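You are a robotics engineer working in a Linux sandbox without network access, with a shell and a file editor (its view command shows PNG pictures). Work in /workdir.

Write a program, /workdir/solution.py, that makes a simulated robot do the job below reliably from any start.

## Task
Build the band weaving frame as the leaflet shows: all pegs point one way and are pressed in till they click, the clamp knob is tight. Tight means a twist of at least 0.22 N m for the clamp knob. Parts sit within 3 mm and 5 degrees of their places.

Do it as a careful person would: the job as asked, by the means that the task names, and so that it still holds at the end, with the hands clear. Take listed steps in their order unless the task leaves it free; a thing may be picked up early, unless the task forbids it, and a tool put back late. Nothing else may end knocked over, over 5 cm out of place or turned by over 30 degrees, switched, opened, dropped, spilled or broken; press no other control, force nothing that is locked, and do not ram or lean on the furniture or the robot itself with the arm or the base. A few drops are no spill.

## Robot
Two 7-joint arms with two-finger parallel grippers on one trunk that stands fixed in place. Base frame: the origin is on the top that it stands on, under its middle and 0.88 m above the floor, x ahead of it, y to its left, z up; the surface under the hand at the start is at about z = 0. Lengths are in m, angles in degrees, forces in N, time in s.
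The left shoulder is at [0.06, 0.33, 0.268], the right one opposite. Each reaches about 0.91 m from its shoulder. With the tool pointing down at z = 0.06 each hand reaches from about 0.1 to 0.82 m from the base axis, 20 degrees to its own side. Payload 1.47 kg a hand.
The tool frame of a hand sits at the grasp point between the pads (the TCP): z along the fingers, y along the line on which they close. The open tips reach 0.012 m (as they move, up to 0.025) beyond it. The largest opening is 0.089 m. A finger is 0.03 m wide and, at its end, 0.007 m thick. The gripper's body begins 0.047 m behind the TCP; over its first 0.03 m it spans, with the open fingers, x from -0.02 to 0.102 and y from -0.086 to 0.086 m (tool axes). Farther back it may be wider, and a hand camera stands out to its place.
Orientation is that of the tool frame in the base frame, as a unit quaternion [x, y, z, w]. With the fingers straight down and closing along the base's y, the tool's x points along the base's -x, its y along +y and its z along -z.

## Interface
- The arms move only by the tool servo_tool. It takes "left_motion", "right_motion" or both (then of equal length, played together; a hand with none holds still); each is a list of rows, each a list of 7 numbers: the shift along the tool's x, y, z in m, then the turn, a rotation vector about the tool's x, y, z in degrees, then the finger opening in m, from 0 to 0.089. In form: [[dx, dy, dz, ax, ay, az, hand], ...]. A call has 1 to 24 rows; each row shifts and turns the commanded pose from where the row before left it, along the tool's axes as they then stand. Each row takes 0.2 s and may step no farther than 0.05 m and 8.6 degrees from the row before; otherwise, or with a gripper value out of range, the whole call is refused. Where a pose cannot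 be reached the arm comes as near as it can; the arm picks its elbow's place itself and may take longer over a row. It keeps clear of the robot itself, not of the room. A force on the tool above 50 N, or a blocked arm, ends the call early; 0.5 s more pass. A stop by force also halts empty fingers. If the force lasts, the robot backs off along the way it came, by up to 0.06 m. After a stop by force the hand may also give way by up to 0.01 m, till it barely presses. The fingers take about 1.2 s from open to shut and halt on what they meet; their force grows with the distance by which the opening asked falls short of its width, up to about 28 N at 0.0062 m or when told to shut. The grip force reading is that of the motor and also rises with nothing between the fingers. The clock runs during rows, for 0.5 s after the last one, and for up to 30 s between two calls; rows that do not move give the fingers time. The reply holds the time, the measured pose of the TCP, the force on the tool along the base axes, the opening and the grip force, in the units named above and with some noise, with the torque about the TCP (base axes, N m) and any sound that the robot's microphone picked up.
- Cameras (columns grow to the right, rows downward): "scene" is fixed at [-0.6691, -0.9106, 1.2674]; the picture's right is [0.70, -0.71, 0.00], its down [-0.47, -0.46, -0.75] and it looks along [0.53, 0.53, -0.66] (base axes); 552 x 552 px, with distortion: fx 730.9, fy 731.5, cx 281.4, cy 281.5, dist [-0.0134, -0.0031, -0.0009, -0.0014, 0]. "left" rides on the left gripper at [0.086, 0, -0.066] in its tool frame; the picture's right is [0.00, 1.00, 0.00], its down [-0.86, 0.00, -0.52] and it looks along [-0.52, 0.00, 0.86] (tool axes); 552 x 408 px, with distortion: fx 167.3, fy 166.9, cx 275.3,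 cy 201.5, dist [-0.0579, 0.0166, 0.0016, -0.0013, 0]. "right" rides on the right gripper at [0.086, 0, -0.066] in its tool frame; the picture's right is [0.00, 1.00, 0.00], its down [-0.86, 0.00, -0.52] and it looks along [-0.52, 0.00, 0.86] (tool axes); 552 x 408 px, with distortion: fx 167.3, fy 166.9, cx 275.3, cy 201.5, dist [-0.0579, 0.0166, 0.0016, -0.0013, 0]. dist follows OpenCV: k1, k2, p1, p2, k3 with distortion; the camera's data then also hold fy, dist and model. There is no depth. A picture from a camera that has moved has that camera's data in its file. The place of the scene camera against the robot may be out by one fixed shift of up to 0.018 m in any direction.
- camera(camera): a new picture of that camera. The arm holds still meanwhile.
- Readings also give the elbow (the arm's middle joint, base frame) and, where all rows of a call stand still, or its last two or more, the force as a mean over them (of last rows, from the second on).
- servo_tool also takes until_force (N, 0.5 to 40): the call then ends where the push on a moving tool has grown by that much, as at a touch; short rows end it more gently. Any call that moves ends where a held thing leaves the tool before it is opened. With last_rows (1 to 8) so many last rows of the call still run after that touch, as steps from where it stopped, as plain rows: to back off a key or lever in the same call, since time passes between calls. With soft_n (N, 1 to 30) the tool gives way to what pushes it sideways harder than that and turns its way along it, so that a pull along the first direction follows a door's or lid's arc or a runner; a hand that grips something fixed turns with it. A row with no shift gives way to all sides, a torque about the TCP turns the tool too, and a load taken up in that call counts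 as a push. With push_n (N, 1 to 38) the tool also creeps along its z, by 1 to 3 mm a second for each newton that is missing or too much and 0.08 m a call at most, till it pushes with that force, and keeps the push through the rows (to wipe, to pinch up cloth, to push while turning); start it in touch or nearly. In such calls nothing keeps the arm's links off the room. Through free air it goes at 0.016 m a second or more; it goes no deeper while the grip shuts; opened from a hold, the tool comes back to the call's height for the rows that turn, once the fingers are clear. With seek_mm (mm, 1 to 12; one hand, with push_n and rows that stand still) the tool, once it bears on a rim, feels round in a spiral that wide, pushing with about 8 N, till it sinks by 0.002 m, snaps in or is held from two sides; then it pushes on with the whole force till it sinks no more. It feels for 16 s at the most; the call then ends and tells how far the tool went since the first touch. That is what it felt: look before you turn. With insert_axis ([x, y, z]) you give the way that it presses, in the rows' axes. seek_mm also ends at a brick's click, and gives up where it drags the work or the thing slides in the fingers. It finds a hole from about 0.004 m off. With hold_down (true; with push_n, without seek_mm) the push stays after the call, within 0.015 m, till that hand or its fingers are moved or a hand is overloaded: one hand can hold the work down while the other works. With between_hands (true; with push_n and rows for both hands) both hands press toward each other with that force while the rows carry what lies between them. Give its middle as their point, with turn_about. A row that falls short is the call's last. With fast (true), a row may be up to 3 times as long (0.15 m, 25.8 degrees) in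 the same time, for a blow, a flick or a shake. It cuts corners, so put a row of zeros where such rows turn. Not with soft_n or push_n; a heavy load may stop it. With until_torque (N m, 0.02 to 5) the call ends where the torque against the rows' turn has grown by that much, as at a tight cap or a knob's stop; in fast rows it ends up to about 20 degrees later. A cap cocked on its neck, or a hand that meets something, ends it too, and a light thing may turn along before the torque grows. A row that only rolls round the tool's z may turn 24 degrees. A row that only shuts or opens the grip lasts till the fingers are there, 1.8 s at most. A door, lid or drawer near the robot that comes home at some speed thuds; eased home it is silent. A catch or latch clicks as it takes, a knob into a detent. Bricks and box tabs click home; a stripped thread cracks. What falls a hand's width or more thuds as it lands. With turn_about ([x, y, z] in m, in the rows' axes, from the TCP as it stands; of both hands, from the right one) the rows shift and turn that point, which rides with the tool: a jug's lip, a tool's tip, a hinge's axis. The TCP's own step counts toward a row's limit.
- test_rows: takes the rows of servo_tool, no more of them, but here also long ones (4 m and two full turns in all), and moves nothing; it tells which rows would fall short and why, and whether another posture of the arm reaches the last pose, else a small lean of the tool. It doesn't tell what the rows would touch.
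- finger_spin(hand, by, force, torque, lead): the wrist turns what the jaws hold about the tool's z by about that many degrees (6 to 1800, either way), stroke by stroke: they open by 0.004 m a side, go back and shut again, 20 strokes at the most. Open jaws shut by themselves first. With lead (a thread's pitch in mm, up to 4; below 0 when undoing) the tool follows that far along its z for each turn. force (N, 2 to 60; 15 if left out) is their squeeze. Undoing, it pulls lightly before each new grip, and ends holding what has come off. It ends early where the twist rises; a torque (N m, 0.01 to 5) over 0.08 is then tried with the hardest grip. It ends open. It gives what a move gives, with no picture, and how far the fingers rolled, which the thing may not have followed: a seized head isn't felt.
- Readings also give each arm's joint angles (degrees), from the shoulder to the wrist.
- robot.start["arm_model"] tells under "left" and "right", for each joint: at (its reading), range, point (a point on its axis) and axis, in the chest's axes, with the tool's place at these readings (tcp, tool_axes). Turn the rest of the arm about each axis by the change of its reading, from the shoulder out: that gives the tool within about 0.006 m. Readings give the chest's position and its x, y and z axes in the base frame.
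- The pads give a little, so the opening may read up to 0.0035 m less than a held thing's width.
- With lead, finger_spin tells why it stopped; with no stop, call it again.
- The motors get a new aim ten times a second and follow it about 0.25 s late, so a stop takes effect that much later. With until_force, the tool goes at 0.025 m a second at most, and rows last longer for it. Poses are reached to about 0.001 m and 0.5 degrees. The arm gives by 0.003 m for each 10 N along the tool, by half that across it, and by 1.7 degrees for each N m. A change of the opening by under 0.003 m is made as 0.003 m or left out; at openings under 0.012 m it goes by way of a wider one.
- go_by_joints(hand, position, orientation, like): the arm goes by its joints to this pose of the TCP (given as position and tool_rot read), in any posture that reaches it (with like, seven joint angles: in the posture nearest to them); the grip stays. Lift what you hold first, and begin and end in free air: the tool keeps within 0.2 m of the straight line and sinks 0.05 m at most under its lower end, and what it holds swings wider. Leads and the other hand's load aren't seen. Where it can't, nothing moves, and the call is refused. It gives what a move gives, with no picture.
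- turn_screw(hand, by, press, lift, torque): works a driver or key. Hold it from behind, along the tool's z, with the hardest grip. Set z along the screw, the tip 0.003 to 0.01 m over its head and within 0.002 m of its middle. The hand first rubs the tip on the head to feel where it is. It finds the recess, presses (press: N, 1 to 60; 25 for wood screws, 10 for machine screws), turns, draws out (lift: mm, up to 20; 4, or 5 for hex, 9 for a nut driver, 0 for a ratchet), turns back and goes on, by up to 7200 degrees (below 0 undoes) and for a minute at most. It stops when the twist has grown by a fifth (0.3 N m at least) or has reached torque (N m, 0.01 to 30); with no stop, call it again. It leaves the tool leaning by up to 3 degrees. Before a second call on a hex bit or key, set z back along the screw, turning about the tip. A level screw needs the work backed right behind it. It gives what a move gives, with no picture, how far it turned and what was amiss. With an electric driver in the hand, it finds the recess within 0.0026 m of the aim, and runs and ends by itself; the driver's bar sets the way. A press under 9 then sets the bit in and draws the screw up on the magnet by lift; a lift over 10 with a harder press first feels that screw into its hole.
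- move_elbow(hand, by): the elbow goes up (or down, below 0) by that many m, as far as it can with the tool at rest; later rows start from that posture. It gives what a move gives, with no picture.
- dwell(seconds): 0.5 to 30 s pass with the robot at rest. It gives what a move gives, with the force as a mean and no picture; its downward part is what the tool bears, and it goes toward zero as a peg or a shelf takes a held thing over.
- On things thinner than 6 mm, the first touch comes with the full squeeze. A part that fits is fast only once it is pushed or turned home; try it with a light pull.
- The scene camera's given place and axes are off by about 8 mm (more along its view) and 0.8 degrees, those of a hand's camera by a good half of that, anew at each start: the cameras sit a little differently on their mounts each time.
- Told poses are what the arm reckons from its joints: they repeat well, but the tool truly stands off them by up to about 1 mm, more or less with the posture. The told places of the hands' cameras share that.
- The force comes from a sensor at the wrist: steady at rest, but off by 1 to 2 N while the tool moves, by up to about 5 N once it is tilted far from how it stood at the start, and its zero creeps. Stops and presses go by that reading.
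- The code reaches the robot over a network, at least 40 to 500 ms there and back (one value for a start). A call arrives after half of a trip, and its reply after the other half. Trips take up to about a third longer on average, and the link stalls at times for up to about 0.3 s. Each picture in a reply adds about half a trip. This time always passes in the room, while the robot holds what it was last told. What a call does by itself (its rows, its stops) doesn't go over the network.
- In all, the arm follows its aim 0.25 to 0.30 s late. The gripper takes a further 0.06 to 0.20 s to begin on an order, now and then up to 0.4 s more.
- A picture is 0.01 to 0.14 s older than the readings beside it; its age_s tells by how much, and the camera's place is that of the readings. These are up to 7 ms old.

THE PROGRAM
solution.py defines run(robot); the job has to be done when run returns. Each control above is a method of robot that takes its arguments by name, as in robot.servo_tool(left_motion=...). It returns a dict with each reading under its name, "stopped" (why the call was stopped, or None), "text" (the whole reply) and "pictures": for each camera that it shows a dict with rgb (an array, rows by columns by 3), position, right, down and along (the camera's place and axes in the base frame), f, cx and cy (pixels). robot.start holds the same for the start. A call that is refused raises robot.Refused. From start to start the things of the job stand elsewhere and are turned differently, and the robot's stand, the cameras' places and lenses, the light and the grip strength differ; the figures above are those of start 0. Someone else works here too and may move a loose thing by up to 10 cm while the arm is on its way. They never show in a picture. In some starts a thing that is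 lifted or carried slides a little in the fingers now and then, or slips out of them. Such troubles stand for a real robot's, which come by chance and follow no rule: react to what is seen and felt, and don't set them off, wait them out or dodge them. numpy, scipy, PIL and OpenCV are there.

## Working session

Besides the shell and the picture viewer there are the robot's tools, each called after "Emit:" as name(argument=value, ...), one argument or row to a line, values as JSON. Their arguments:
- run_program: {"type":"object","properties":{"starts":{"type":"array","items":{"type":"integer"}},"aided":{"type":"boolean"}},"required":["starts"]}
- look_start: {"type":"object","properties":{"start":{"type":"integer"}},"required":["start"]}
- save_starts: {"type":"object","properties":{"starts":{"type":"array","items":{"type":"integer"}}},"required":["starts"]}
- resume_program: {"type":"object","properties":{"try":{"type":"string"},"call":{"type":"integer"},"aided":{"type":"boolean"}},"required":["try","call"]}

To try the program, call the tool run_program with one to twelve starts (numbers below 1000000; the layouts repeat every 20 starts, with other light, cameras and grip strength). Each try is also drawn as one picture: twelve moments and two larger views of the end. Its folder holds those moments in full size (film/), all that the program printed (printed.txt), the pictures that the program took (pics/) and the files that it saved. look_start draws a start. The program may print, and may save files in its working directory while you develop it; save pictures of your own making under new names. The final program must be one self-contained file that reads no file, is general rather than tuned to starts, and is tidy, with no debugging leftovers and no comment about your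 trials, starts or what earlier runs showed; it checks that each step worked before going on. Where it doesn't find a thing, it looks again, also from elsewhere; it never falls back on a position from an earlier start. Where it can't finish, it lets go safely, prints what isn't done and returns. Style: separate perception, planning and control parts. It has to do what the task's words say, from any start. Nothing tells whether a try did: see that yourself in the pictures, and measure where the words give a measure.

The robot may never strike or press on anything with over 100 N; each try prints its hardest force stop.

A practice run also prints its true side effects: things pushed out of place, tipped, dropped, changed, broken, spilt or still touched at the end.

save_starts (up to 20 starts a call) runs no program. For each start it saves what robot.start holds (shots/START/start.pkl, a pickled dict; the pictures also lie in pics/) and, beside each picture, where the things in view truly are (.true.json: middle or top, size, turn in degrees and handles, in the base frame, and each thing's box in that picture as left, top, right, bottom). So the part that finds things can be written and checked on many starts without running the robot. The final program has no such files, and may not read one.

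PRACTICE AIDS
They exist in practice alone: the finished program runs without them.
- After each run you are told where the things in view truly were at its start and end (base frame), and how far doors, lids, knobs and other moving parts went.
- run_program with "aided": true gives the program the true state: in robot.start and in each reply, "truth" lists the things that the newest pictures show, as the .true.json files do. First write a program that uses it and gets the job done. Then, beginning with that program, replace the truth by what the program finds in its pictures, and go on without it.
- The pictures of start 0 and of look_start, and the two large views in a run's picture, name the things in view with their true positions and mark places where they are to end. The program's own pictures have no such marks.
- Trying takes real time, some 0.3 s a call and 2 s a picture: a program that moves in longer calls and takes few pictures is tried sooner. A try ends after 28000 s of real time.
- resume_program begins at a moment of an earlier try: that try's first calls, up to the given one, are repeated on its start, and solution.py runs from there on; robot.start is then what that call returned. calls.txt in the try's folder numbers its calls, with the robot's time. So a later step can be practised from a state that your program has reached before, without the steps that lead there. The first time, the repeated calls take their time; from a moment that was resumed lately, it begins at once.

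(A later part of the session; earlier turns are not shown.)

```bash
cd /workdir && cat src/00_head.py src/10_geometry.py src/20_parts.py
```

```text
"""Builds the band weaving frame in the leaflet's order.

Sections: geometry, the parts, the robot's body, perception, planning, control, the job.
Poses are 4 x 4 matrices in the robot's base frame, lengths in m, angles in degrees.
"""
from contextlib import contextmanager, suppress
from dataclasses import dataclass, field, replace
from functools import partial
from itertools import islice, product, zip_longest

import cv2
import numpy as np
from scipy import ndimage
from scipy.sparse.csgraph import dijkstra
from scipy.spatial.transform import Rotation


class Trouble(Exception):
    """A step did not work out; the text says what was seen or felt."""


class NoWay(Trouble):
    """An arm finds no way to a posture, and stands in free air."""


# ======================================================================================
# Geometry
# ======================================================================================

UP = np.array([0.0, 0.0, 1.0])


def shift(*offset):
    pose = np.eye(4)
    pose[:3, 3] = np.ravel(offset)
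    return pose


def spin(rotation_vector):
    """The pose that turns by a rotation vector given in radians."""
    pose = np.eye(4)
    pose[:3, :3] = cv2.Rodrigues(np.array(rotation_vector, float))[0]
    return pose


def turn(axis, degrees):
    return spin(np.radians(degrees) * np.eye(3)['xyz'.index(axis)])


def flat(x, y, z, yaw):
    return shift(x, y, z) @ turn('z', yaw)


def aim(heading, lean=0.0):
    """A hand that points down, its camera toward heading, its wrist leaning that way."""
    return turn('z', heading) @ turn('y', lean) @ turn('x', 180)


def inverse(pose):
    back = np.eye(4)
    back[:3, :3] = pose[:3, :3].T
    back[:3, 3] = -pose[:3, :3].T @ pose[:3, 3]
    return back


def apply(pose, points):
    return np.asarray(points, float) @ pose[:3, :3].T + pose[:3, 3]


def place_of(pose):
    return pose[:3, 3].copy()


def placed(pose, point):
    """The same orientation at another place."""
    return shift(point - pose[:3, 3]) @ pose


def heading_of(vector):
    return float(np.degrees(np.arctan2(vector[1], vector[0])))


def yaw_of(pose):
    return heading_of(pose[:3, 0])


def wrap(degrees):
    return (degrees + 180.0) % 360.0 - 180.0


def unit(vectors):
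    return vectors / (np.linalg.norm(vectors, axis=-1, keepdims=True) + 1e-12)


def turn_between(a, b):
    """The rotation vector in radians, along a's axes, that takes pose a to pose b."""
    return Rotation.from_matrix(a[:3, :3].T @ b[:3, :3]).as_rotvec()


def angle_between(a, b):
    return float(np.degrees(np.linalg.norm(turn_between(a, b))))


def gap_between(a, b):
    return float(np.linalg.norm(a[:3, 3] - b[:3, 3]))


def blend(a, b, share):
    return placed(a @ spin(turn_between(a, b) * share), a[:3, 3] + (b[:3, 3] - a[:3, 3]) * share)


def grid(*axes):
    return np.array(list(product(*axes)), float)


def spaced(low, high, step):
    return np.linspace(low, high, max(2, int(np.ceil((high - low) / step)) + 1))


def box_distance(points, low, high):
    """Signed distance of points from an upright box."""
    out = np.maximum(low - points, points - high)
    return np.linalg.norm(np.maximum(out, 0), axis=-1) + np.minimum(out.max(-1), 0)


def box_passage(points, rays, low, high):
    """Where each ray enters and leaves an upright box, in lengths of the ray."""
    rays = np.where(abs(rays) < 1e-9, 1e-9, rays)
    a, b = (low - points) / rays, (high - points) / rays
    return np.minimum(a, b).max(-1), np.maximum(a, b).min(-1)


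def ball_passage(points, rays, radius):
    """The same for a ball about the origin; a ray that misses enters and leaves at once."""
    square = (rays * rays).sum(-1) + 1e-15
    nearest = -(points * rays).sum(-1) / square
    half = np.sqrt(np.maximum(nearest ** 2 - ((points * points).sum(-1) - radius ** 2) / square, 0))
    return nearest - half, nearest + half


# ======================================================================================
# The parts. Each has its axes as in the built frame: x along the rail from the stud to
# the tall post, y from the pegs' heads to the posts, z up.
# ======================================================================================

RAIL_Y, RAIL_TOP, PLATE_TOP = 0.042, 0.0615, 0.0215
STUD_X, STUD_TOP = -0.125, 0.106
MORTISE_X = {'short post': -0.02, 'tall post': 0.115}
MORTISE_DEPTH = 0.032
POST_LENGTH = {'short post': 0.18, 'tall post': 0.215}
HOLES = {'short post': (0.058, 0.108, 0.158), 'tall post': (0.055, 0.101, 0.147, 0.193)}
POST_FACE = 0.01
PEG_END, TENON = 0.047, 0.014
BLOCK_HEIGHT, WASHER_HEIGHT, KNOB_HEIGHT = 0.024, 0.003, 0.02
THREAD, PITCH = 0.0065, 0.0011
TRAY_TOP = 0.008
CRADLES = [(-0.116 + 0.046 * k, y, 0.0245) for y, count in ((0.06, 4), (-0.06, 3))
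           for k in range(count)]
CHEEKS = (-0.03, 0.02)
BLOCK_REST, WASHER_STAND, KNOB_REST = (0.0944, 0.0755, 0.026), (0.0345, -0.0695, 0.017), (0.1045, -0.0695, TRAY_TOP)
SQUARE = ((-1, -1), (1, -1), (1, 1), (-1, 1))


def line(a, b, step=0.008):
    """Points along a straight edge, each with the edge's direction."""
    a, b = np.array(a, float), np.array(b, float)
    count = int(np.clip(np.linalg.norm(b - a) / step, 3, 16))
    share = (np.arange(count)[:, None] + 1) / (count + 1)
    return np.hstack([a + share * (b - a), np.tile(unit(b - a), (count, 1))])


def outline(corners):
    return np.vstack([line(a, b) for a, b in zip(corners, corners[1:] + corners[:1])])


def ring(centre, axis, radius, count=12):
    first = unit(np.cross(axis, (0.3, 0.5, 0.8)))
    second = np.cross(axis, first)
    angle = np.arange(count)[:, None] * 2 * np.pi / count
    return np.hstack([centre + radius * (np.cos(angle) * first + np.sin(angle) * second),
                      np.cos(angle) * second - np.sin(angle) * first])


def prism(profile, half_length):
    """The edges of a (y, z) profile drawn out along x."""
    ends = [outline([(x, y, z) for y, z in profile]) for x in (-half_length, half_length)]
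    return np.vstack(ends + [line((-half_length, y, z), (half_length, y, z)) for y, z in profile])


def slab(half_length, y0, y1, z0, z1):
    return prism([(y0, z0), (y1, z0), (y1, z1), (y0, z1)], half_length)


class Shape:
    """A part's solid boxes (low, high) and rods (start, end, radius), and how it looks.

    The skin lists colours, each with points inside the part that show it. The rests are the
    turns in which the part can lie, the right way up first; a part that is too far over for a
    hand to right it at once is first laid down half way.
    """

    def __init__(self, name, skin, boxes=(), rods=(), edges=(), holes=(), rests=(np.eye(4),), half_way=()):
        self.name, self.skin = name, skin
        self.rests, self.chosen_rests = [*rests, *half_way], [rests[0], *half_way]
        self.boxes = [np.array(box, float) for box in boxes]
        self.rods = [(np.array(a, float), np.array(b, float), radius) for a, b, radius in rods]
        rims = [ring(np.array(centre), axis, radius, 10) for centre, axis, radius in holes]
        rims += [ring(end, unit(b - a), radius) for a, b, radius in self.rods for end in (a, b)]
        self.edges = np.vstack([*edges, *rims])
        self.solids = list(self.boxes)
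        for a, b, radius in self.rods:
            girth = radius * (1 - abs(unit(b - a)))
            self.solids.append(np.array([np.minimum(a, b) - girth, np.maximum(a, b) + girth]))
        self.low, self.high = np.min(self.solids, (0, 1)), np.max(self.solids, (0, 1))
        self.middle, self.size = (self.low + self.high) / 2, np.linalg.norm(self.high - self.low)
        self.large = self.size > 0.25
        self.inner = np.vstack([points for _, points in skin])
        self.corners = np.vstack([grid(*solid.T) for solid in self.solids])
        balls = []
        for low, high in self.solids:
            radius = float(np.clip(min(high - low) / 2, 0.003, 0.011))
            centres = grid(*(spaced(lo + radius, hi - radius, 0.02) if hi - lo > 2.1 * radius
                             else [(lo + hi) / 2] for lo, hi in zip(low, high)))
            balls.append(np.c_[centres, np.full(len(centres), radius)])
        self.balls = np.vstack(balls)

    def lying(self, rest, x, y, yaw, floor=0.0):
        """The pose in that rest with the middle over (x, y) and the lowest point on the floor."""
        pose = flat(x, y, 0, yaw) @ rest @ shift(-self.middle)
        return shift(0, 0, floor - apply(pose, self.corners)[:, 2].min()) @ pose

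    def yaws(self, rest, step):
        """The turns about the upright that make a difference to the part in that rest."""
        return range(0, 1 if self in DISCS and abs(rest[2, 2]) > 0.5 else 360, step)

    def distance(self, points):
        return np.min([box_distance(points, *solid) for solid in self.solids], 0)

    def edges_from(self, eye):
        """The sharp edges, and the rods' sides as they show to an eye."""
        sides = []
        for a, b, radius in self.rods:
            axis = unit(b - a)
            toward = eye - a - axis * ((eye - a) @ axis)
            near = radius / max(np.linalg.norm(toward), 1e-9)
            if near < 0.9 and np.linalg.norm(b - a) > 0.005:
                for side in (-1, 1):
                    out = near * unit(toward) + side * np.sqrt(1 - near ** 2) * np.cross(axis, unit(toward))
                    sides.append(line(a + radius * out, b + radius * out))
        return np.vstack([self.edges, *sides])

    def hides(self, points, eye, margin):
        """Which points the part, grown by the margin, hides from an eye."""
        rays = eye - points
        hidden = np.zeros(len(points), bool)
        for index, (low, high) in enumerate(self.solids):
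            enter, leave = box_passage(points, rays, low - margin, high + margin)
            if index >= len(self.boxes):
                a, b, radius = self.rods[index - len(self.boxes)]
                across = 1 - abs(unit(b - a))
                first, last = ball_passage((points - a) * across, rays * across, radius + margin)
                enter, leave = np.maximum(enter, first), np.minimum(leave, last)
            hidden |= np.maximum(enter, 0) < np.minimum(leave, 1)
        return hidden


def post_shape(name):
    length = POST_LENGTH[name]
    return Shape(name, [('pale wood', grid((-.012, .012), [0], spaced(.006, length - .006, .02)))],
                 boxes=[((-.018, -POST_FACE, 0), (.018, POST_FACE, length))],
                 edges=[slab(.018, -POST_FACE, POST_FACE, 0, length)],
                 holes=[((0, -POST_FACE, z), (0, 1, 0), .0062) for z in HOLES[name]],
                 rests=[turn('x', -90) @ turn('z', roll) for roll in (0, 90, 180, 270)])


def peg_shape(name, colour):
    shoulder = (0, PEG_END - TENON, 0)
    return Shape(name, [(colour, grid((-.003, .003), spaced(-.043, .043, .013), [0]))],
                 rods=[((0, -PEG_END, 0), shoulder, .008), (shoulder, (0, PEG_END, 0), .006)])


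BASE = Shape(
    'base',
    [('red wood', np.vstack([grid(spaced(-.15, .15, .05), (-.055, -.02), [.012]),
                             grid((-.15, -.09, -.06, .02, .07, .15), (.032, .052), [.052])]))],
    boxes=[((-.16, -.065, 0), (.16, .065, PLATE_TOP)), ((-.16, .023, 0), (.16, .061, RAIL_TOP))],
    rods=[((STUD_X, RAIL_Y, RAIL_TOP), (STUD_X, RAIL_Y, STUD_TOP), .004)],
    edges=[prism([(-.065, 0), (.065, 0), (.065, PLATE_TOP), (.061, PLATE_TOP), (.061, RAIL_TOP),
                  (.023, RAIL_TOP), (.023, PLATE_TOP), (-.065, PLATE_TOP)], .16)]
    + [outline([(x + dx * .0184, RAIL_Y + dy * .0103, RAIL_TOP) for dx, dy in SQUARE])
       for x in MORTISE_X.values()])
POSTS = {name: post_shape(name) for name in POST_LENGTH}
PEGS = WARP_PEG, DARK_PEG = peg_shape('warp peg', 'pale wood'), peg_shape('dark peg', 'dark wood')
BLOCK = Shape(
    'tension block',
    [('dark wood', grid((-.012, 0, .012), (-.02, -.01, .01, .02), [.012])),
     ('pale wood', grid((-.003, .003), spaced(-.085, -.04, .015), [.012]))],
    boxes=[((-.018, -.0265, 0), (.018, .0265, BLOCK_HEIGHT)),
           ((-.018, -.0265, -.014), (.018, -.02, 0)), ((-.018, .02, -.014), (.018, .0265, 0))],
    rods=[((0, -.0895, .012), (0, -.0265, .012), .008)],
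    edges=[prism([(-.0265, -.014), (-.02, -.014), (-.02, 0), (.02, 0), (.02, -.014), (.0265, -.014),
                  (.0265, BLOCK_HEIGHT), (-.0265, BLOCK_HEIGHT)], .018)],
    holes=[((0, 0, z), UP, .0045) for z in (0, BLOCK_HEIGHT)],
    rests=[turn('y', roll) for roll in (0, 90, 180, 270)], half_way=[turn('x', -90)])
WASHER = Shape('washer', [('brass', ring(UP * .002, UP, .0085)[:, :3])],
               rods=[((0, 0, 0), (0, 0, WASHER_HEIGHT), .0128)], holes=[((0, 0, WASHER_HEIGHT), UP, .0045)],
               rests=[np.eye(4), turn('x', 90)])
KNOB = Shape('clamp knob', [('black', ring(UP * .014, UP, .0115)[:, :3])],
             rods=[((0, 0, .007), (0, 0, KNOB_HEIGHT), .0165), ((0, 0, 0), (0, 0, .007), .01)],
             holes=[((0, 0, z), UP, .004) for z in (0, KNOB_HEIGHT)],
             rests=[np.eye(4), turn('x', 180)], half_way=[turn('x', 90)])
DISCS = WASHER, KNOB
TRAY = Shape(
    'tray',
    [('grey', np.vstack([grid(spaced(-.1, .13, .046), (-.103, 0), [.006]),
                         grid((-.134, -.093, -.047, .055, .132), (-.08, -.04, .04, .1), [.006])])),
     ('pale wood', np.array([(x, y + dy, .018) for x, y, _ in CRADLES for dy in CHEEKS]))],
    boxes=[((-.139, -.11, 0), (.139, .11, TRAY_TOP)),
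           (np.add(BLOCK_REST, (-.022, -.012, -.018)), np.add(BLOCK_REST, (.022, .012, 0))),
           (np.add(WASHER_STAND, (-.007, -.007, -.009)), np.add(WASHER_STAND, (.007, .007, 0)))]
    + [((x - .013, y + dy - .003, TRAY_TOP), (x + .013, y + dy + .003, .023))
       for x, y, _ in CRADLES for dy in CHEEKS],
    edges=[outline([(x * .139, y * .11, TRAY_TOP) for x, y in SQUARE])])

# The leaflet's card leans back; its z runs up the card.
LEAFLET = Shape('leaflet', [('paper', np.vstack([grid(spaced(-.2, .2, .04), [0], [.007]),
                                                  grid((-.205, .205), [0], spaced(.02, .17, .03))]))],
                boxes=[((-.21, 0, 0), (.21, .001, .306))], rests=[turn('x', -30)],
                edges=[outline([(-.21, 0, 0), (.21, 0, 0), (.21, 0, .306), (-.21, 0, .306)])])

# Where each part belongs, from the base or, for a peg, from its post.
POST_SEAT = {name: shift(x, RAIL_Y, RAIL_TOP - MORTISE_DEPTH) for name, x in MORTISE_X.items()}
BLOCK_SEAT = shift(STUD_X, RAIL_Y, RAIL_TOP)
WASHER_SEAT = BLOCK_SEAT @ shift(0, 0, BLOCK_HEIGHT)
KNOB_SEAT = WASHER_SEAT @ shift(0, 0, WASHER_HEIGHT)


def peg_seat(height):
    return shift(0, TENON - POST_FACE - PEG_END, height)


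@dataclass(eq=False)
class Thing:
    """A thing in the room; one that rides on a carrier has its pose from that."""
    shape: Shape
    offset: np.ndarray
    carrier: object = None

    @property
    def pose(self):
        return self.offset if self.carrier is None else self.carrier.pose @ self.offset

    def put(self, pose, carrier=None):
        self.carrier = carrier
        self.offset = pose if carrier is None else inverse(carrier.pose) @ pose

    @contextmanager
    def supposed_at(self, pose):
        was = self.offset, self.carrier
        self.put(pose)
        try:
            yield
        finally:
            self.offset, self.carrier = was

    @property
    def middle(self):
        return apply(self.pose, self.shape.middle)

    def rides_on(self, other):
        """Whether it is the other, or moves with it."""
        return self is other or isinstance(self.carrier, Thing) and self.carrier.rides_on(other)
```

```bash
cd /workdir && cat src/60_control.py src/65_scout.py
```

```text
# ======================================================================================
# Control: moving the arms
# ======================================================================================

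STRAY_TOUCH, FAINT_TOUCH = 14.0, 1.3
CREEP = 0.0008


class Arm(Limb):
    """An arm with its newest readings and the opening last asked of its fingers."""

    def __init__(self, start, hand):
        super().__init__(Chain(start, hand), None, None, None)
        self.read(start)
        self.opening = self.width

    def read(self, reply):
        hand = self.hand
        self.joints = np.array(reply[f'{hand}_joint angles'], float)
        self.width = float(np.clip(reply[f'{hand}_width'], 0, WIDEST))
        self.pose = shift(reply[f'{hand}_position'])
        self.pose[:3, :3] = Rotation.from_quat(reply[f'{hand}_tool_rot']).as_matrix()
        self.force = np.array(reply.get(f'{hand}_mean force', reply[f'{hand}_ft_force']), float)
        self.torque = np.array(reply[f'{hand}_wrist_torque'], float)

    def row(self, move=(0, 0, 0), twist=(0, 0, 0)):
        return [float(value) for value in (*move, *twist, self.opening)]

    def row_along(self, move):
        """A row that shifts the hand by a vector in the base's axes."""
        return self.row(self.pose[:3, :3].T @ move)

    def rows_to(self, goal, step, turn_step=6.0):
        count = int(max(gap_between(self.pose, goal) / step, angle_between(self.pose, goal) / turn_step)) + 1
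        poses = [blend(self.pose, goal, k / count) for k in range(count + 1)]
        return [self.row(a[:3, :3].T @ (b[:3, 3] - a[:3, 3]), np.degrees(turn_between(a, b)))
                for a, b in zip(poses, poses[1:])]


class Control:
    """Moves the arms and keeps the room's picture of them up to date."""

    def __init__(self, robot):
        self.robot = robot
        self.arms = {hand: Arm(robot.start, hand) for hand in HANDS}
        self.room = Room(self.arms)
        self.rng = np.random.default_rng(0)
        self.stopped, self.heard, self.course = None, '', None

    def call(self, name, **arguments):
        reply = getattr(self.robot, name)(**arguments)
        for arm in self.arms.values():
            arm.read(reply)
        self.stopped = reply['stopped']
        self.heard += ' '.join(text for text in reply['text'].split('\n') if text.startswith('heard'))
        for arm in self.arms.values():
            held = self.room.held_by(arm)
            if held is not None and (arm.width < 0.008 or f'({arm.hand} hand): the held thing left' in str(self.stopped)):
                self.room.lose(held)
                raise Trouble(f'the {held.shape.name} slipped out of the {arm.hand} hand')
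        return reply

    def picture(self, arm):
        return self.robot.camera(camera=arm.hand)['pictures'][arm.hand]

    def servo(self, motions, **options):
        """Plays rows, given by arm; True if they all ran."""
        length = max(map(len, motions.values()))
        motions = {f'{arm.hand}_motion': rows + [arm.row()] * (length - len(rows))
                   for arm, rows in motions.items()}
        for first in range(0, length, 24):
            try:
                self.call('servo_tool', **{name: rows[first:first + 24] for name, rows in motions.items()}, **options)
            except self.robot.Refused as refusal:
                raise Trouble(f'a move was refused: {refusal}') from None
            if self.stopped:
                return False
        return True

    def rest(self, arm):
        self.servo({arm: [arm.row()] * 3})

    def fingers(self, arm, opening):
        if abs(opening - arm.opening) > 0.002:
            arm.opening = opening
            self.rest(arm)

    def move(self, arm, goal, within=0.003, step=0.012):
        """Straight to a pose through free air."""
        for _ in range(4):
            if gap_between(arm.pose, goal) < within and angle_between(arm.pose, goal) < 0.25 + 300 * within:
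                return
            share = 0.6 if gap_between(arm.pose, goal) < 0.0025 else 1.0
            if not self.servo({arm: arm.rows_to(blend(arm.pose, goal, share), step) + [arm.row()]}, until_force=STRAY_TOUCH):
                raise Trouble(f'the {arm.hand} hand was stopped: {self.stopped}')
        if gap_between(arm.pose, goal) > within + 0.002:
            raise Trouble(f'the {arm.hand} hand does not get to its pose')

    def feel(self, arm, goal, force, step=0.003):
        """Straight toward a pose till it is there or the hand bears on something with about that force."""
        way = unit(place_of(goal) - place_of(arm.pose))
        free, borne = arm.force, 0.0
        for _ in range(4):
            before = arm.pose
            if self.servo({arm: arm.rows_to(goal, step) + [arm.row()]}, until_force=float(force - borne)):
                return
            self.rest(arm)
            borne = max(0.0, (free - arm.force) @ way)
            if borne > 0.6 * force or gap_between(before, arm.pose) < 0.0008:
                return

    def creep(self, arm, depth):
        """Down by that much, in steps too short to press hard; False if it touches something first."""
        self.rest(arm)
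        free = arm.force
        for _ in range(round(depth / CREEP)):
            self.servo({arm: [arm.row_along(-CREEP * UP)] + [arm.row()] * 2})
            if (arm.force - free)[2] > FAINT_TOUCH:
                return False
        return True

    def withdraw(self, arm):
        """Gently out into free air, unless the hand is there."""
        goal = way_out(self.room, arm)
        if goal is not None:
            self.feel(arm, goal, STRAY_TOUCH, 0.005)

    def back_off(self, course):
        """Straight back from a course's work, as far out as that begins."""
        arm, way = course.limb, unit(place_of(course.poses[1]) - place_of(course.poses[-1]))
        length = max(0.0, (place_of(course.poses[1]) - place_of(arm.pose)) @ way)
        self.feel(arm, shift(way * length) @ arm.pose, STRAY_TOUCH, 0.005)

    def park(self, arm):
        if abs(arm.joints - REST).max() > 15:
            self.withdraw(arm)
            self.travel(arm, REST)

    def approach(self, course, alone=True):
        """To the hover pose of a course, with the fingers ready and the other arm out of the way."""
        arm, room, self.course = course.limb, self.room, course
        if alone:
            try:
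                self.park(room.other(arm))
            except NoWay:
                self.park(arm)
                self.park(room.other(arm))
        self.withdraw(arm)
        empty = room.held_by(arm) is None
        if empty and room.hand_gap(arm.pose[None], course.width)[0] > 0.008:
            self.fingers(arm, course.width)
        self.travel(arm, course.joints[0])
        if empty:
            self.fingers(arm, course.width)

    def approach_any(self, courses, alone=False):
        """To the first of the courses that there is a way to, if any; beside the other arm as it
        stands, unless alone."""
        for course in courses[:4]:
            try:
                self.approach(course, alone)
                return course
            except NoWay:
                continue
        return None

    def travel(self, arm, goal):
        """By the joints to a posture, round everything that is known."""
        barred = []
        for _ in range(8):
            finder = Pathfinder(self.room, arm, goal, self.rng, barred)
            for posture in finder.find():
                refused = self.swing(arm, posture, 35 if finder.margin == WIDE_MARGIN else 22)
                if refused is not None:
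                    break
            else:
                return
            barred.append((arm.joints + refused) / 2)
        raise NoWay(f'the {arm.hand} arm is refused its way')

    def swing(self, arm, goal, stride):
        """Along a straight line of the joints; gives the posture that was refused, if any."""
        start = arm.joints
        arm.trail = [posture for posture in arm.trail if abs(posture - start).max() > 4][-20:] + [start]
        count = int(abs((goal - start) * (1, 1, 1, 1, 1, 1, 0.6)).max() / stride) + 1
        for posture in np.linspace(start, goal, count + 1)[1:]:
            pose = arm.chain.pose(posture)
            try:
                self.call('go_by_joints', hand=arm.hand, position=pose[:3, 3].tolist(), like=posture.tolist(),
                          orientation=Rotation.from_matrix(pose[:3, :3]).as_quat().tolist())
            except self.robot.Refused:
                return posture
            if self.stopped:
                raise Trouble(f'the {arm.hand} arm was stopped: {self.stopped}')
        return None


# ======================================================================================
# Control: looking about
# ======================================================================================

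BENCH = (0.1, 0.45, -0.6, 0.65)
BEHIND_THE_BENCH = (0.35, 0.7, -0.45, 0.45)
STOCK = {BASE: 1, LEAFLET: 1, TRAY: 1, POSTS['tall post']: 1, POSTS['short post']: 1,
         BLOCK: 1, DARK_PEG: 1, WARP_PEG: 6, KNOB: 1, WASHER: 1}
LARGE = list(STOCK)[:5]


def aims_about(heading, lean, distance):
    """An aim, and others like it for where an arm cannot take that one."""
    return [(heading + aside, lean * share, distance * farther) for farther in (1, 1.2)
            for aside in (0, 18, -18, 40, -40) for share in (1, 0.5)]


class Scout:
    """Takes the hand cameras where they are needed, and keeps track of where things are."""

    def __init__(self, control, planner):
        self.control, self.planner, self.room = control, planner, control.room
        self.mounts = {arm: Mount(np.eye(4)) for arm in control.arms.values()}
        self.calibrated, self.side_view = False, None

    def look(self, arm):
        picture = self.control.picture(arm)
        return View(picture, self.mounts[arm], arm, self.room.limbs)

    def look_at(self, target, aim_wanted, arms=None):
        """A list with one view of the target, or an empty one if no free hand can take it."""
        courses = [course for arm in arms or self.mounts if self.room.held_by(arm) is None
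                   for course in self.planner.outlooks(arm, target, aims_about(*aim_wanted))]
        courses.sort(key=lambda way: way.cost + abs(way.joints[0] - way.limb.joints)[:4].max() / 300)
        course = self.control.approach_any(courses, alone=True)
        return [] if course is None else [self.look(course.limb)]

    def overview(self, heading=0):
        views = [view for y in (-0.36, -0.05) for view in self.look_at((0.27, y, 0), (heading, -11, 0.43))]
        views += self.look_at((0.48, 0.05, 0.1), (heading / 3, -40, 0.42))
        return views + [view for y in (0.18, 0.48) for view in self.look_at((0.27, y, 0), (heading, -11, 0.43))]

    def calibrate(self, views):
        """Looks at the base from all round and learns from it how the cameras truly sit."""
        base, = self.room.of_shape(BASE)
        self.room.clutter.carve(views, self.room.things)
        close = [view for arm in self.mounts for wanted in ((-75, -11, .21), (0, 20, .24), (0, -30, .2), (75, -11, .21))
                 for view in self.look_at(base.middle * (1, 1, 0.6), wanted, [arm])]
        for mount in self.mounts.values():
            mount.offset = np.eye(4)
        fit(close, [base], [play_of(base, (.01, .01, .001, .2, .2, 3)), *self.mount_plays()],
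            (12, 9, 7, 5, 4, 3, 2, 1.5, 1.5))
        if min([0.0] * (len(close) < 5) + [evidence(base, [view], [base]).agreement for view in close]) < 0.5:
            raise Trouble('the pictures of the base do not agree')
        return close

    def mount_plays(self):
        return [(mount, None, MOUNT_PLAY) for mount in self.mounts.values()]

    def survey(self):
        """Finds every loose thing anew: from high up, then from near, then all over the bench."""
        room = self.room
        views = self.overview()
        for heading in (60, -60):
            if self.take_stock([BASE], views):
                views += self.overview(heading)
        if not room.of_shape(BASE) and self.take_stock([BASE], views):
            raise Trouble('the base is not to be seen')
        seen = []
        if not self.calibrated:
            views += self.calibrate(views)
            seen = [room.of_shape(BASE)[0].middle]
        self.take_stock(LARGE, views)
        for thing in room.lost + room.standing():
            spot = thing.middle * (1, 1, 0)
            if thing.carrier is None and thing.shape is not LEAFLET and all(
                    np.linalg.norm((spot - other)[:2]) > 0.15 for other in seen):
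                seen.append(spot)
                views += self.look_at(spot, (0, -11, 0.25)) + self.look_at(spot, (-60 * np.sign(spot[1]), 15, 0.2))
        missing = self.take_stock(STOCK, views)
        last = room.lost[-1].middle if room.lost else np.array([0.28, 0.2, 0])
        for spot in sorted(grid((0.2, 0.37), np.arange(-0.45, 0.6, 0.2), [0]), key=lambda at: np.linalg.norm(at - last)):
            if set(missing) - {LEAFLET}:
                views += self.look_at(spot, (self.control.rng.uniform(-80, 80), -11, 0.23))
                missing = self.take_stock(missing, views, around=spot)
        if not self.calibrated:
            plays = [play_of(thing, (.003, .003, .0003, .1, .1, 2)) for thing in room.things if thing.shape is not LEAFLET]
            fit(views, room.things, plays + self.mount_plays(), (3, 2, 1.5))
            room.clutter.carve(views, room.things)
            self.calibrated = True
        for shape in set(missing) - {LEAFLET}:
            raise Trouble(f'a {shape.name} is not to be seen')

    def take_stock(self, shapes, views, around=None):
        """Finds the things of these shapes where they were, or elsewhere; gives the shapes that lack some."""
        room = self.room
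        for shape in shapes:
            for thing in room.of_shape(shape) if around is None else []:
                if thing.carrier is None and not self.confirm(thing, best_views(views, thing, 3)):
                    room.lose(thing)
            while len(room.of_shape(shape)) < STOCK[shape]:
                lost = [thing for thing in room.lost if thing.shape is shape]
                found = self.find(shape, views, [thing.middle for thing in lost] if around is None else [around],
                                  around is None)
                if found is None:
                    break
                if lost:
                    room.lost.remove(lost[0])
                    lost[0].put(found.pose)
                room.things.append(lost[0] if lost else found)
        return [shape for shape in shapes if len(room.of_shape(shape)) < STOCK[shape]]

    def find(self, shape, views, spots, anywhere):
        """A thing of that shape: in a seat made for it, about the spots, or anywhere on the bench."""
        things = [thing for thing in self.room.standing() if not any(map(thing.rides_on, self.room.lost))]
        poses = [pose for pose in likely_poses(shape, things) if not overlaps(Thing(shape, pose), things)]
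        found = best_fitting(shape, poses, views, things)
        windows = [(x - .14, x + .14, y - .14, y + .14) for x, y, _ in spots]
        windows += [BEHIND_THE_BENCH if shape is LEAFLET else BENCH] * anywhere
        for window in windows:
            found = found or search(shape, views, things, window, 3 if self.calibrated or shape is not BASE else 1)
        return found

    def confirm(self, thing, views):
        """Refits a loose thing; False, with the thing left as it was, unless the views bear it out."""
        things, was = self.room.standing(), thing.offset
        if not self.calibrated and thing.shape is BASE:
            views = views[:1]
        if views and settle(thing, views, things).agreement > sure_of(thing.shape):
            seen = identify(thing, views, things)
            if seen.shape is thing.shape:
                thing.put(seen.pose)
                return True
        thing.offset = was
        return False

    def recheck(self, thing, arm):
        """Refits a loose thing from a hand over it, and sees that its neighbours have stayed too."""
        views, things, was = [self.look(arm)], self.room.standing(), thing.offset
        if settle(thing, views, things).agreement < sure_of(thing.shape):
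            thing.offset = was
            raise Trouble(f'the {thing.shape.name} is not where it was')
        for other in things:
            if other is not thing and other.carrier is None and has_moved(other, views, things):
                raise Trouble(f'the {other.shape.name} is not where it was')

    def refit(self, anchor, views, plays=()):
        """Refits the frame or the tray that an anchor belongs to, together with the other plays."""
        things = self.room.things
        root = next(thing for thing in things if anchor.rides_on(thing) and thing.carrier is None)
        root.put(flat(*root.pose[:2, 3], 0, yaw_of(root.pose)))
        plays = [play_of(root, (.004, .004, .001, .15, .15, 2)), *plays]
        for name, seat in POST_SEAT.items():
            for post in self.room.of_shape(POSTS[name]):
                if post.carrier is root and all(post is not play[0] for play in plays):
                    post.offset = seat
                    plays.append(play_of(post, IN_ITS_MORTISE))
        fit(views, things, plays, (8, 6, 4, 3, 2, 1.5))
        seen = evidence(root, views, things)
        if seen.sought > 20 and seen.found < 0.55 * seen.sought:
            raise Trouble(f'the {root.shape.name} is not where it was')

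    def watch(self, course):
        """Takes the other hand's camera to the side of a course; gives that arm, if it gets there."""
        self.side_view = self.control.approach_any(self.planner.side_views(course))
        return self.side_view and self.side_view.limb

    def sight(self, course, watcher):
        """Places a held part, and what it goes to, by the holding hand's camera and the watcher's."""
        thing, views, things = course.thing, [self.look(course.limb)], self.room.things
        play, slides = play_in_hand(thing)
        was, plays = thing.pose, [play]
        if watcher is not None:
            views.append(self.look(watcher))
            views[1].mount = Mount(views[1].mount.offset)
            plays.append((views[1].mount, None, BETWEEN_THE_ARMS))
        if course.seat.anchor is None:
            fit(views, things, plays)
        else:
            self.refit(course.seat.anchor, views, plays)
        best, seen = thing.offset, evidence(thing, views, things)
        if seen.found < 0.85 * seen.sought:
            most = seen.weight + 4
            for slide in slides:
                thing.put(slide @ was, thing.carrier)
                fit(views, things, [play])
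                seen = evidence(thing, views, things)
                if seen.agreement > SURE and seen.weight > most:
                    best, most = thing.offset, seen.weight
        thing.offset = best

    def in_place(self, thing, arms=()):
        """Whether a part is seen to sit on the frame as it is meant to; looks from more sides while in doubt."""
        seat, things = thing.offset, self.room.things
        views = [self.look(arm) for arm in arms]
        side = heading_of(-thing.carrier.pose[:3, 1])
        for heading in (None, side, side + 100, side - 100):
            if heading is not None:
                views += self.look_at(thing.middle, (heading, 20, 0.2))
            if len(views) > (thing.shape in DISCS):
                self.refit(thing.carrier, views, [play_of(thing, ON_ITS_SEAT)])
                off, seen = thing.offset, evidence(thing, views, things)
                thing.offset = seat
                if seen.agreement > SURE and gap_between(off, seat) < 0.0025 and angle_between(off, seat) < 4:
                    return True
        return False
```

```bash
cd /workdir && cat src/68_fitter.py src/70_job.py
```

```text
# ======================================================================================
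# Control: taking parts up and putting them in
# ======================================================================================

# Where to feel for a hole that is not found at once, across the way in.
PROBES = [0.00055 * np.sqrt(max(k - 1, 0)) * np.array([np.cos(2.4 * k), np.sin(2.4 * k)]) for k in range(22)]
BESIDE_THE_HOLE, PEG_PROBES = np.array([0.007, 0]), 10

# The same for a disc, which is known less well across the fingers' closing line than along it.
DISC_PROBES = sorted(0.0011 * grid(range(-7, 8), range(-3, 4)) @ [(1, 0), (0.5, 0.87)],
                     key=lambda probe: np.hypot(probe[0] / 2.3, probe[1]))[:36]
LIGHT_PRESS, HARDEST_PRESS = 2.5, 41.0
KNOB_TWIST = 0.34


class Clamp:
    """Two hands that close in on a post from both sides, each keeping to its line, so that the
    loose frame feels next to nothing of the force between them."""

    def __init__(self, control, presser, holder, way):
        self.control, self.presser, self.holder, self.way = control, presser, holder, way
        self.inward = {presser: way, holder: -way}
        control.servo({arm: [arm.row()] * 3 for arm in self.inward})
        self.free = {arm: arm.force for arm in self.inward}
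        self.lines = {arm: arm.pose for arm in self.inward}
        control.heard = ''

    @property
    def span(self):
        return (place_of(self.holder.pose) - place_of(self.presser.pose)) @ self.way

    @property
    def forces(self):
        return np.array([(self.free[arm] - arm.force) @ inward for arm, inward in self.inward.items()])

    @property
    def clicked(self):
        return 'snap' in self.control.heard or 'click' in self.control.heard

    def astray(self, arm):
        """How far a hand is off its line."""
        off = place_of(arm.pose) - place_of(self.lines[arm])
        return off - self.way * (off @ self.way)

    def step(self, advances):
        rows = {}
        for (arm, inward), advance in zip(self.inward.items(), advances):
            load = arm.force - self.free[arm]
            aside = np.clip(0.0001 * (load - self.way * (load @ self.way)) - 0.4 * self.astray(arm), -0.001, 0.001)
            twist = 0.3 * np.degrees(turn_between(arm.pose, self.lines[arm]))
            rows[arm] = [arm.row(arm.pose[:3, :3].T @ (inward * advance + aside), twist)] + [arm.row()] * 2
        if not self.control.servo(rows):
            raise Trouble(f'the hands were stopped at the post: {self.control.stopped}')

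    def close(self, force, travel):
        """Till both press with the force or there is a click; False if they come nearer by the
        travel, or get off their lines, before that."""
        least = self.span - travel
        for _ in range(70):
            forces = self.forces
            if self.clicked or forces.min() >= force or forces.max() >= force + 3:
                return True
            if self.span < least or any(np.linalg.norm(self.astray(arm)) > 0.004 for arm in self.inward):
                break
            lead = forces - forces[::-1]
            self.step(np.clip(0.0012 + 0.00007 * forces.min() - 0.0011 * lead, -0.001, 0.0025))
        return False

    def ease(self):
        for _ in range(10):
            if self.forces.max() > 1.5:
                self.step(-0.0005 * np.clip(self.forces, 0, 10))


class Fitter:
    """The hands' work on the parts."""

    def __init__(self, control, planner, scout):
        self.control, self.planner, self.scout, self.room = control, planner, scout, control.room

    def pick(self, course):
        """Takes a thing up, after a last look at it."""
        control, arm, thing, grip = self.control, course.limb, course.thing, course.grip
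        control.approach(course)
        goal = course.poses[-1]
        for height in (0.08, 0.04):
            control.move(arm, shift(0, 0, height) @ goal)
            self.scout.recheck(thing, arm)
            goal = thing.pose @ course.twin @ grip.pose
            if gap_between(goal, course.poses[-1]) > 0.008 or angle_between(goal, course.poses[-1]) > 8:
                raise Trouble(f'the {thing.shape.name} has shifted')
        control.move(arm, shift(0, 0, 0.03) @ goal, 0.001)
        control.feel(arm, shift(0, 0, -0.003 * grip.grounded) @ goal, 4 if grip.grounded else 6)
        if gap_between(arm.pose, goal) > 0.004:
            raise Trouble(f'the hand meets something on its way to the {thing.shape.name}')
        control.fingers(arm, 0.0)
        if not -0.0036 < arm.width - grip.width < 0.002:
            width = arm.width
            control.fingers(arm, grip.opening)
            raise Trouble(f'the fingers shut to {width * 1000:.0f} mm, which is not the {thing.shape.name}')
        miss = (inverse(arm.pose) @ goal)[:3, 3] * (1, 0, 1)
        thing.put(arm.pose @ shift(miss) @ inverse(grip.pose), arm)
        control.move(arm, shift(0, 0, 0.02) @ arm.pose, step=0.005)
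        control.move(arm, course.poses[0])

    def grip_on(self, thing):
        width = thing.carrier.width
        return Grip(inverse(thing.offset), width, width + (0.026 if thing.shape is BASE else 0.016))

    def bring(self, things, seat):
        """Brings one of the things before the seat, by way of a stopover if need be; gives its course."""
        for _ in range(6):
            thing = next((thing for thing in things if isinstance(thing.carrier, Limb)), None)
            place = seat
            if thing is None:
                pick, place = self.planner.first_pick(things, seat)
                self.pick(pick)
                thing = pick.thing
            course = self.planner.onward(thing, self.grip_on(thing), self.planner.places_for(thing, place, seat))
            self.control.approach(course)
            if self.line_up(course):
                if course.seat is seat:
                    return course
                self.lay_down(course)
                things = [thing]
        raise Trouble(f'the {things[0].shape.name} does not get to its place')

    def line_up(self, course):
        """Sets a held part right before its seat; False if it has slid so far that the course is void."""
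        arm, seat = course.limb, course.seat
        watched = seat.anchor is not None and seat.anchor.shape is not TRAY and course.thing.shape not in DISCS
        watcher = self.scout.watch(course) if watched else None
        for _ in range(3):
            self.scout.sight(course, watcher)
            planned, now = course.poses[-1], course.tool_at(seat.short)
            if gap_between(planned, now) > 0.008 or angle_between(planned, now) > 4:
                return False
            lead = course.tool_at(seat.entry + 0.012)
            near = gap_between(arm.pose, lead) < 0.012 and angle_between(arm.pose, lead) < 2
            self.control.move(arm, lead, 0.001)
            if near:
                break
        return True

    def slide_in(self, course):
        """Feels a held part into its seat."""
        control, arm, seat = self.control, course.limb, course.seat
        for probe in PROBES:
            aside = shift(probe @ seat.across)
            control.move(arm, aside @ course.tool_at(seat.entry + 0.004), 0.001)
            control.feel(arm, aside @ course.tool_at(seat.short - 0.002), 6, 0.002)
            if course.out < seat.short + 0.003:
                return
        control.move(arm, course.tool_at(seat.entry + 0.018))
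        raise Trouble(f'the {course.thing.shape.name} does not go into its place')

    def slip_over_stud(self, course):
        """Feels for the stud's tip with a disc, so lightly that the disc does not turn in the fingers."""
        control, arm, seat = self.control, course.limb, course.seat
        closing = unit(arm.pose[:3, 1] * (1, 1, 0))
        height, depth = seat.entry + 0.0035, 0.008
        for across, along in DISC_PROBES:
            aside = shift(across * np.cross(closing, UP) + along * closing)
            control.move(arm, aside @ course.tool_at(height), 0.0006)
            if control.creep(arm, depth):
                control.feel(arm, aside @ course.tool_at(seat.short - 0.002), 4, 0.001)
                return
            height, depth = course.out + 0.0016, 0.0048
            control.servo({arm: [arm.row_along(0.0025 * UP)]})
        control.move(arm, course.tool_at(seat.entry + 0.018))
        raise Trouble(f'the {course.thing.shape.name} does not go over the stud')

    def let_go(self, course, fixed):
        """Opens the fingers on a part in its seat; a fixed one rides on its anchor from then on."""
        course.thing.put(course.seat.pose, course.seat.anchor if fixed else None)
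        self.control.fingers(course.limb, course.grip.opening)
        self.control.withdraw(course.limb)

    def lay_down(self, course):
        self.slide_in(course)
        self.let_go(course, fixed=False)

    def empty_hand(self, arm):
        """Lays what a hand holds on a free place or, failing that, on what is right under it."""
        thing = self.room.held_by(arm)
        if thing is None:
            return
        grip = self.grip_on(thing)
        try:
            course = self.planner.onward(thing, grip, self.planner.free_places(thing))
            self.control.approach(course)
            self.lay_down(course)
        except Trouble:
            if thing.carrier is not arm:
                raise
            self.control.feel(arm, placed(arm.pose, place_of(arm.pose) * (1, 1, 0)), 5)
            thing.put(thing.pose)
            self.control.fingers(arm, grip.opening)
            self.control.withdraw(arm)

    def fit_part(self, thing, seat):
        course = self.bring([thing], seat)
        (self.slip_over_stud if thing.shape in DISCS else self.slide_in)(course)
        self.let_go(course, fixed=True)
        return course.limb

    def fit_peg(self, pegs, seat):
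        """Starts a peg in its hole and presses it home; gives the peg, which rides on the post if it has clicked."""
        for _ in range(3):
            course = self.bring(pegs, seat)
            with self.clamping(course) as clamp:
                if self.start_peg(course, clamp):
                    clamp.lines[course.limb] = course.limb.pose
                    clamp.close(HARDEST_PRESS, TENON + 0.003)
                    clamp.ease()
                    course.thing.put(seat.pose, seat.anchor if clamp.clicked else None)
                    self.control.fingers(course.limb, course.grip.opening)
                    return course.thing
            self.room.shun(self.scout.side_view)
        raise Trouble(f'the {pegs[0].shape.name} does not find its hole')

    def start_peg(self, course, clamp):
        """Touches the post beside the hole, then feels for where the peg goes in farther than that."""
        rim = None
        for probe in (BESIDE_THE_HOLE, *PROBES[:PEG_PROBES]):
            clamp.lines[course.limb] = shift(probe @ course.seat.across) @ course.tool_at(TENON + 0.005)
            self.control.move(course.limb, clamp.lines[course.limb], 0.0012)
            met = clamp.close(LIGHT_PRESS, 0.016 if rim is None else clamp.span - rim + TENON)
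            if rim is not None and clamp.span < rim - 0.0028:
                return True
            if rim is None:
                rim = clamp.span
            clamp.step((-0.007, -0.002))
            if not met:
                break
        return False

    def push_peg_home(self, peg, seat):
        """Presses on the head of a peg that sticks in its hole; it rides on the post if it clicks."""
        head = peg.pose @ shift(0, -PEG_END, 0)
        head[:3, :3] = (seat.pose @ turn('z', 180))[:3, :3]
        ways = [replace(way, seat=seat) for arm in self.control.arms.values()
                for way in self.planner.pushes(arm, head, [peg], self.planner.rests[self.room.other(arm)])]
        ways = [way for way in sorted(ways, key=lambda way: way.cost)[:12] if self.planner.backing_cost(way) < np.inf]
        with self.clamping(self.set_against(ways, alone=True)) as clamp:
            clamp.close(HARDEST_PRESS, TENON + 0.014)
            clamp.ease()
            if clamp.clicked:
                peg.put(seat.pose, seat.anchor)
        return peg

    @contextmanager
    def clamping(self, course):
        """Has the other hand bear the post against a course's hand; afterwards both back off."""
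        control = self.control
        backing = self.set_against(self.planner.backings(course))
        try:
            yield Clamp(control, course.limb, backing.limb, -course.seat.outward)
        finally:
            control.back_off(backing)
            control.back_off(course)
            with suppress(NoWay):
                control.park(backing.limb)
            control.withdraw(course.limb)

    def set_against(self, courses, alone=False):
        """Brings shut finger tips to the end of one of the courses, all but touching; gives that course."""
        course = self.control.approach_any(courses, alone)
        if course is None:
            raise Trouble('there is no room for a hand at the post')
        self.control.move(course.limb, course.poses[1])
        self.control.feel(course.limb, course.poses[-1], 4, 0.003)
        return course

    def tighten(self, knob):
        """Turns the knob down stroke by stroke till it twice withstands the twist."""
        control = self.control
        course, sweep = self.planner.strokes(knob)
        arm, was = course.limb, knob.pose
        control.approach(course)
        control.move(arm, course.poses[1])
        self.scout.refit(knob, [self.scout.look(arm)])
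        first = knob.pose @ inverse(was) @ course.poses[2]
        control.feel(arm, first, 6)
        if gap_between(arm.pose, first) > 0.003:
            raise Trouble('the hand meets something on its way to the knob')
        withstood = 0
        for _ in range(4000 // sweep + 4):
            control.move(arm, first, 0.001)
            control.fingers(arm, 0.0)
            if abs(arm.width - course.grip.width) > 0.004:
                control.fingers(arm, course.width)
                raise Trouble('the knob is not between the fingers')
            roll = 4 if withstood else 12
            rows = [arm.row((0, 0, PITCH * roll / 360), (0, 0, roll))] * (sweep // roll)
            ran = control.servo({arm: rows}, until_torque=KNOB_TWIST)
            turned = (np.degrees(turn_between(first, arm.pose)[2]) + 30) % 360 - 30
            control.fingers(arm, course.width)
            withstood = 0 if ran else withstood + 1
            if withstood >= 2 and turned < 20:
                control.withdraw(arm)
                return arm
            count = int(abs(turned) / 20) + 1
            control.servo({arm: [arm.row(twist=(0, 0, -turned / count))] * count})
        raise Trouble('the knob does not get tight')


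# ======================================================================================
# The job
# ======================================================================================

TRIES = 6


class Job:
    """The leaflet's steps in their order, each checked and, if need be, done again."""

    def __init__(self, robot):
        self.control = Control(robot)
        self.room = self.control.room
        self.planner = Planner(self.room)
        self.scout = Scout(self.control, self.planner)
        self.fitter = Fitter(self.control, self.planner, self.scout)
        self.surveyed = False
        self.steps = [('setting the base before the robot', self.set_base)]
        self.steps += [(f'the {name}', partial(self.mount, POSTS[name], seat, MORTISE_DEPTH))
                       for name, seat in POST_SEAT.items()]
        self.steps += [(f'peg {hole + 1} of the {name}', partial(self.peg, name, hole))
                       for name in POSTS for hole in range(len(HOLES[name]))]
        self.steps += [
            ('the tension block', partial(self.mount, BLOCK, BLOCK_SEAT, STUD_TOP - RAIL_TOP)),
            ('the washer', partial(self.mount, WASHER, WASHER_SEAT, STUD_TOP - WASHER_SEAT[2, 3], 0.012)),
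            ('the clamp knob', partial(self.mount, KNOB, shift(0, 0, THREAD) @ KNOB_SEAT,
                                       STUD_TOP - THREAD - KNOB_SEAT[2, 3])),
            ('tightening the knob', self.tighten)]

    @property
    def base(self):
        return self.room.of_shape(BASE)[0]

    def set_base(self):
        base, fitter, planner = self.base, self.fitter, self.planner
        place = (planner.work_places(base) or planner.free_places(base))[0] if base.carrier else planner.work_place(base)
        if place is not None:
            course = fitter.bring([base], place)
            fitter.lay_down(course)
            self.scout.refit(base, [self.scout.look(course.limb)])

    def check(self, thing, arm):
        if not self.scout.in_place(thing, [arm] if arm else []):
            thing.put(thing.pose)
            raise Trouble(f'the {thing.shape.name} is not seen in its place')

    def mount(self, shape, offset, entry, short=0.0):
        """Sets a part that only has to be slid home on the base."""
        thing, = self.room.of_shape(shape)
        seat, arm = Seat(offset, self.base, entry, short), None
        if not isinstance(thing.carrier, Limb) and gap_between(thing.pose, seat.pose) < 0.004:
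            thing.put(seat.pose, self.base)
        else:
            arm = self.fitter.fit_part(thing, seat)
        self.check(thing, arm)

    def peg(self, name, hole):
        post, = self.room.of_shape(POSTS[name])
        seat = Seat(peg_seat(HOLES[name][hole]), post, TENON, 0.003, (0, -1, 0))
        shape = DARK_PEG if (name, hole) == ('short post', 1) else WARP_PEG
        pegs = [peg for peg in self.room.of_shape(shape) if not isinstance(peg.carrier, Thing)]
        started = [peg for peg in pegs if peg.carrier is None and gap_between(peg.pose, seat.pose) < TENON]
        if any(peg.carrier is post and gap_between(peg.pose, seat.pose) < 0.004 for peg in self.room.of_shape(shape)):
            return
        peg = self.fitter.push_peg_home(started[0], seat) if started else self.fitter.fit_peg(pegs, seat)
        if peg.carrier is not post:
            if not started:
                raise Trouble('the peg has not clicked')
            peg.put(seat.pose, post)
            self.check(peg, None)
            print(f'Peg {hole + 1} of the {name} is seen pressed home, but no click was heard.')

    def tighten(self):
        knob, = self.room.of_shape(KNOB)
        knob.put(self.base.pose @ shift(0, 0, THREAD) @ KNOB_SEAT, self.base)
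        arm = self.fitter.tighten(knob)
        knob.offset = KNOB_SEAT
        self.check(knob, arm)

    def attempt(self, name, step):
        """Does a step; after trouble it takes stock of the bench and begins the step again."""
        for _ in range(TRIES):
            try:
                if not self.surveyed:
                    for arm in self.control.arms.values():
                        self.control.withdraw(arm)
                    self.scout.survey()
                    self.surveyed = True
                step()
                return True
            except Trouble as trouble:
                print(f'{name}: {trouble}')
                self.surveyed = False
                self.room.shun(self.control.course)
        return False

    def clear_hands(self):
        """Lays down whatever is still held, and takes both arms out of the way."""
        for action, arm in product((self.fitter.empty_hand, self.control.park), self.control.arms.values()):
            try:
                action(arm)
            except Trouble as trouble:
                print(f'clearing the {arm.hand} hand: {trouble}')

    def run(self):
        while self.steps and self.attempt(*self.steps[0]):
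            self.steps.pop(0)
        self.clear_hands()
        print('Not done: ' + ', '.join(name for name, _ in self.steps) + '.' if self.steps else 'The frame is built.')


def run(robot):
    Job(robot).run()
```

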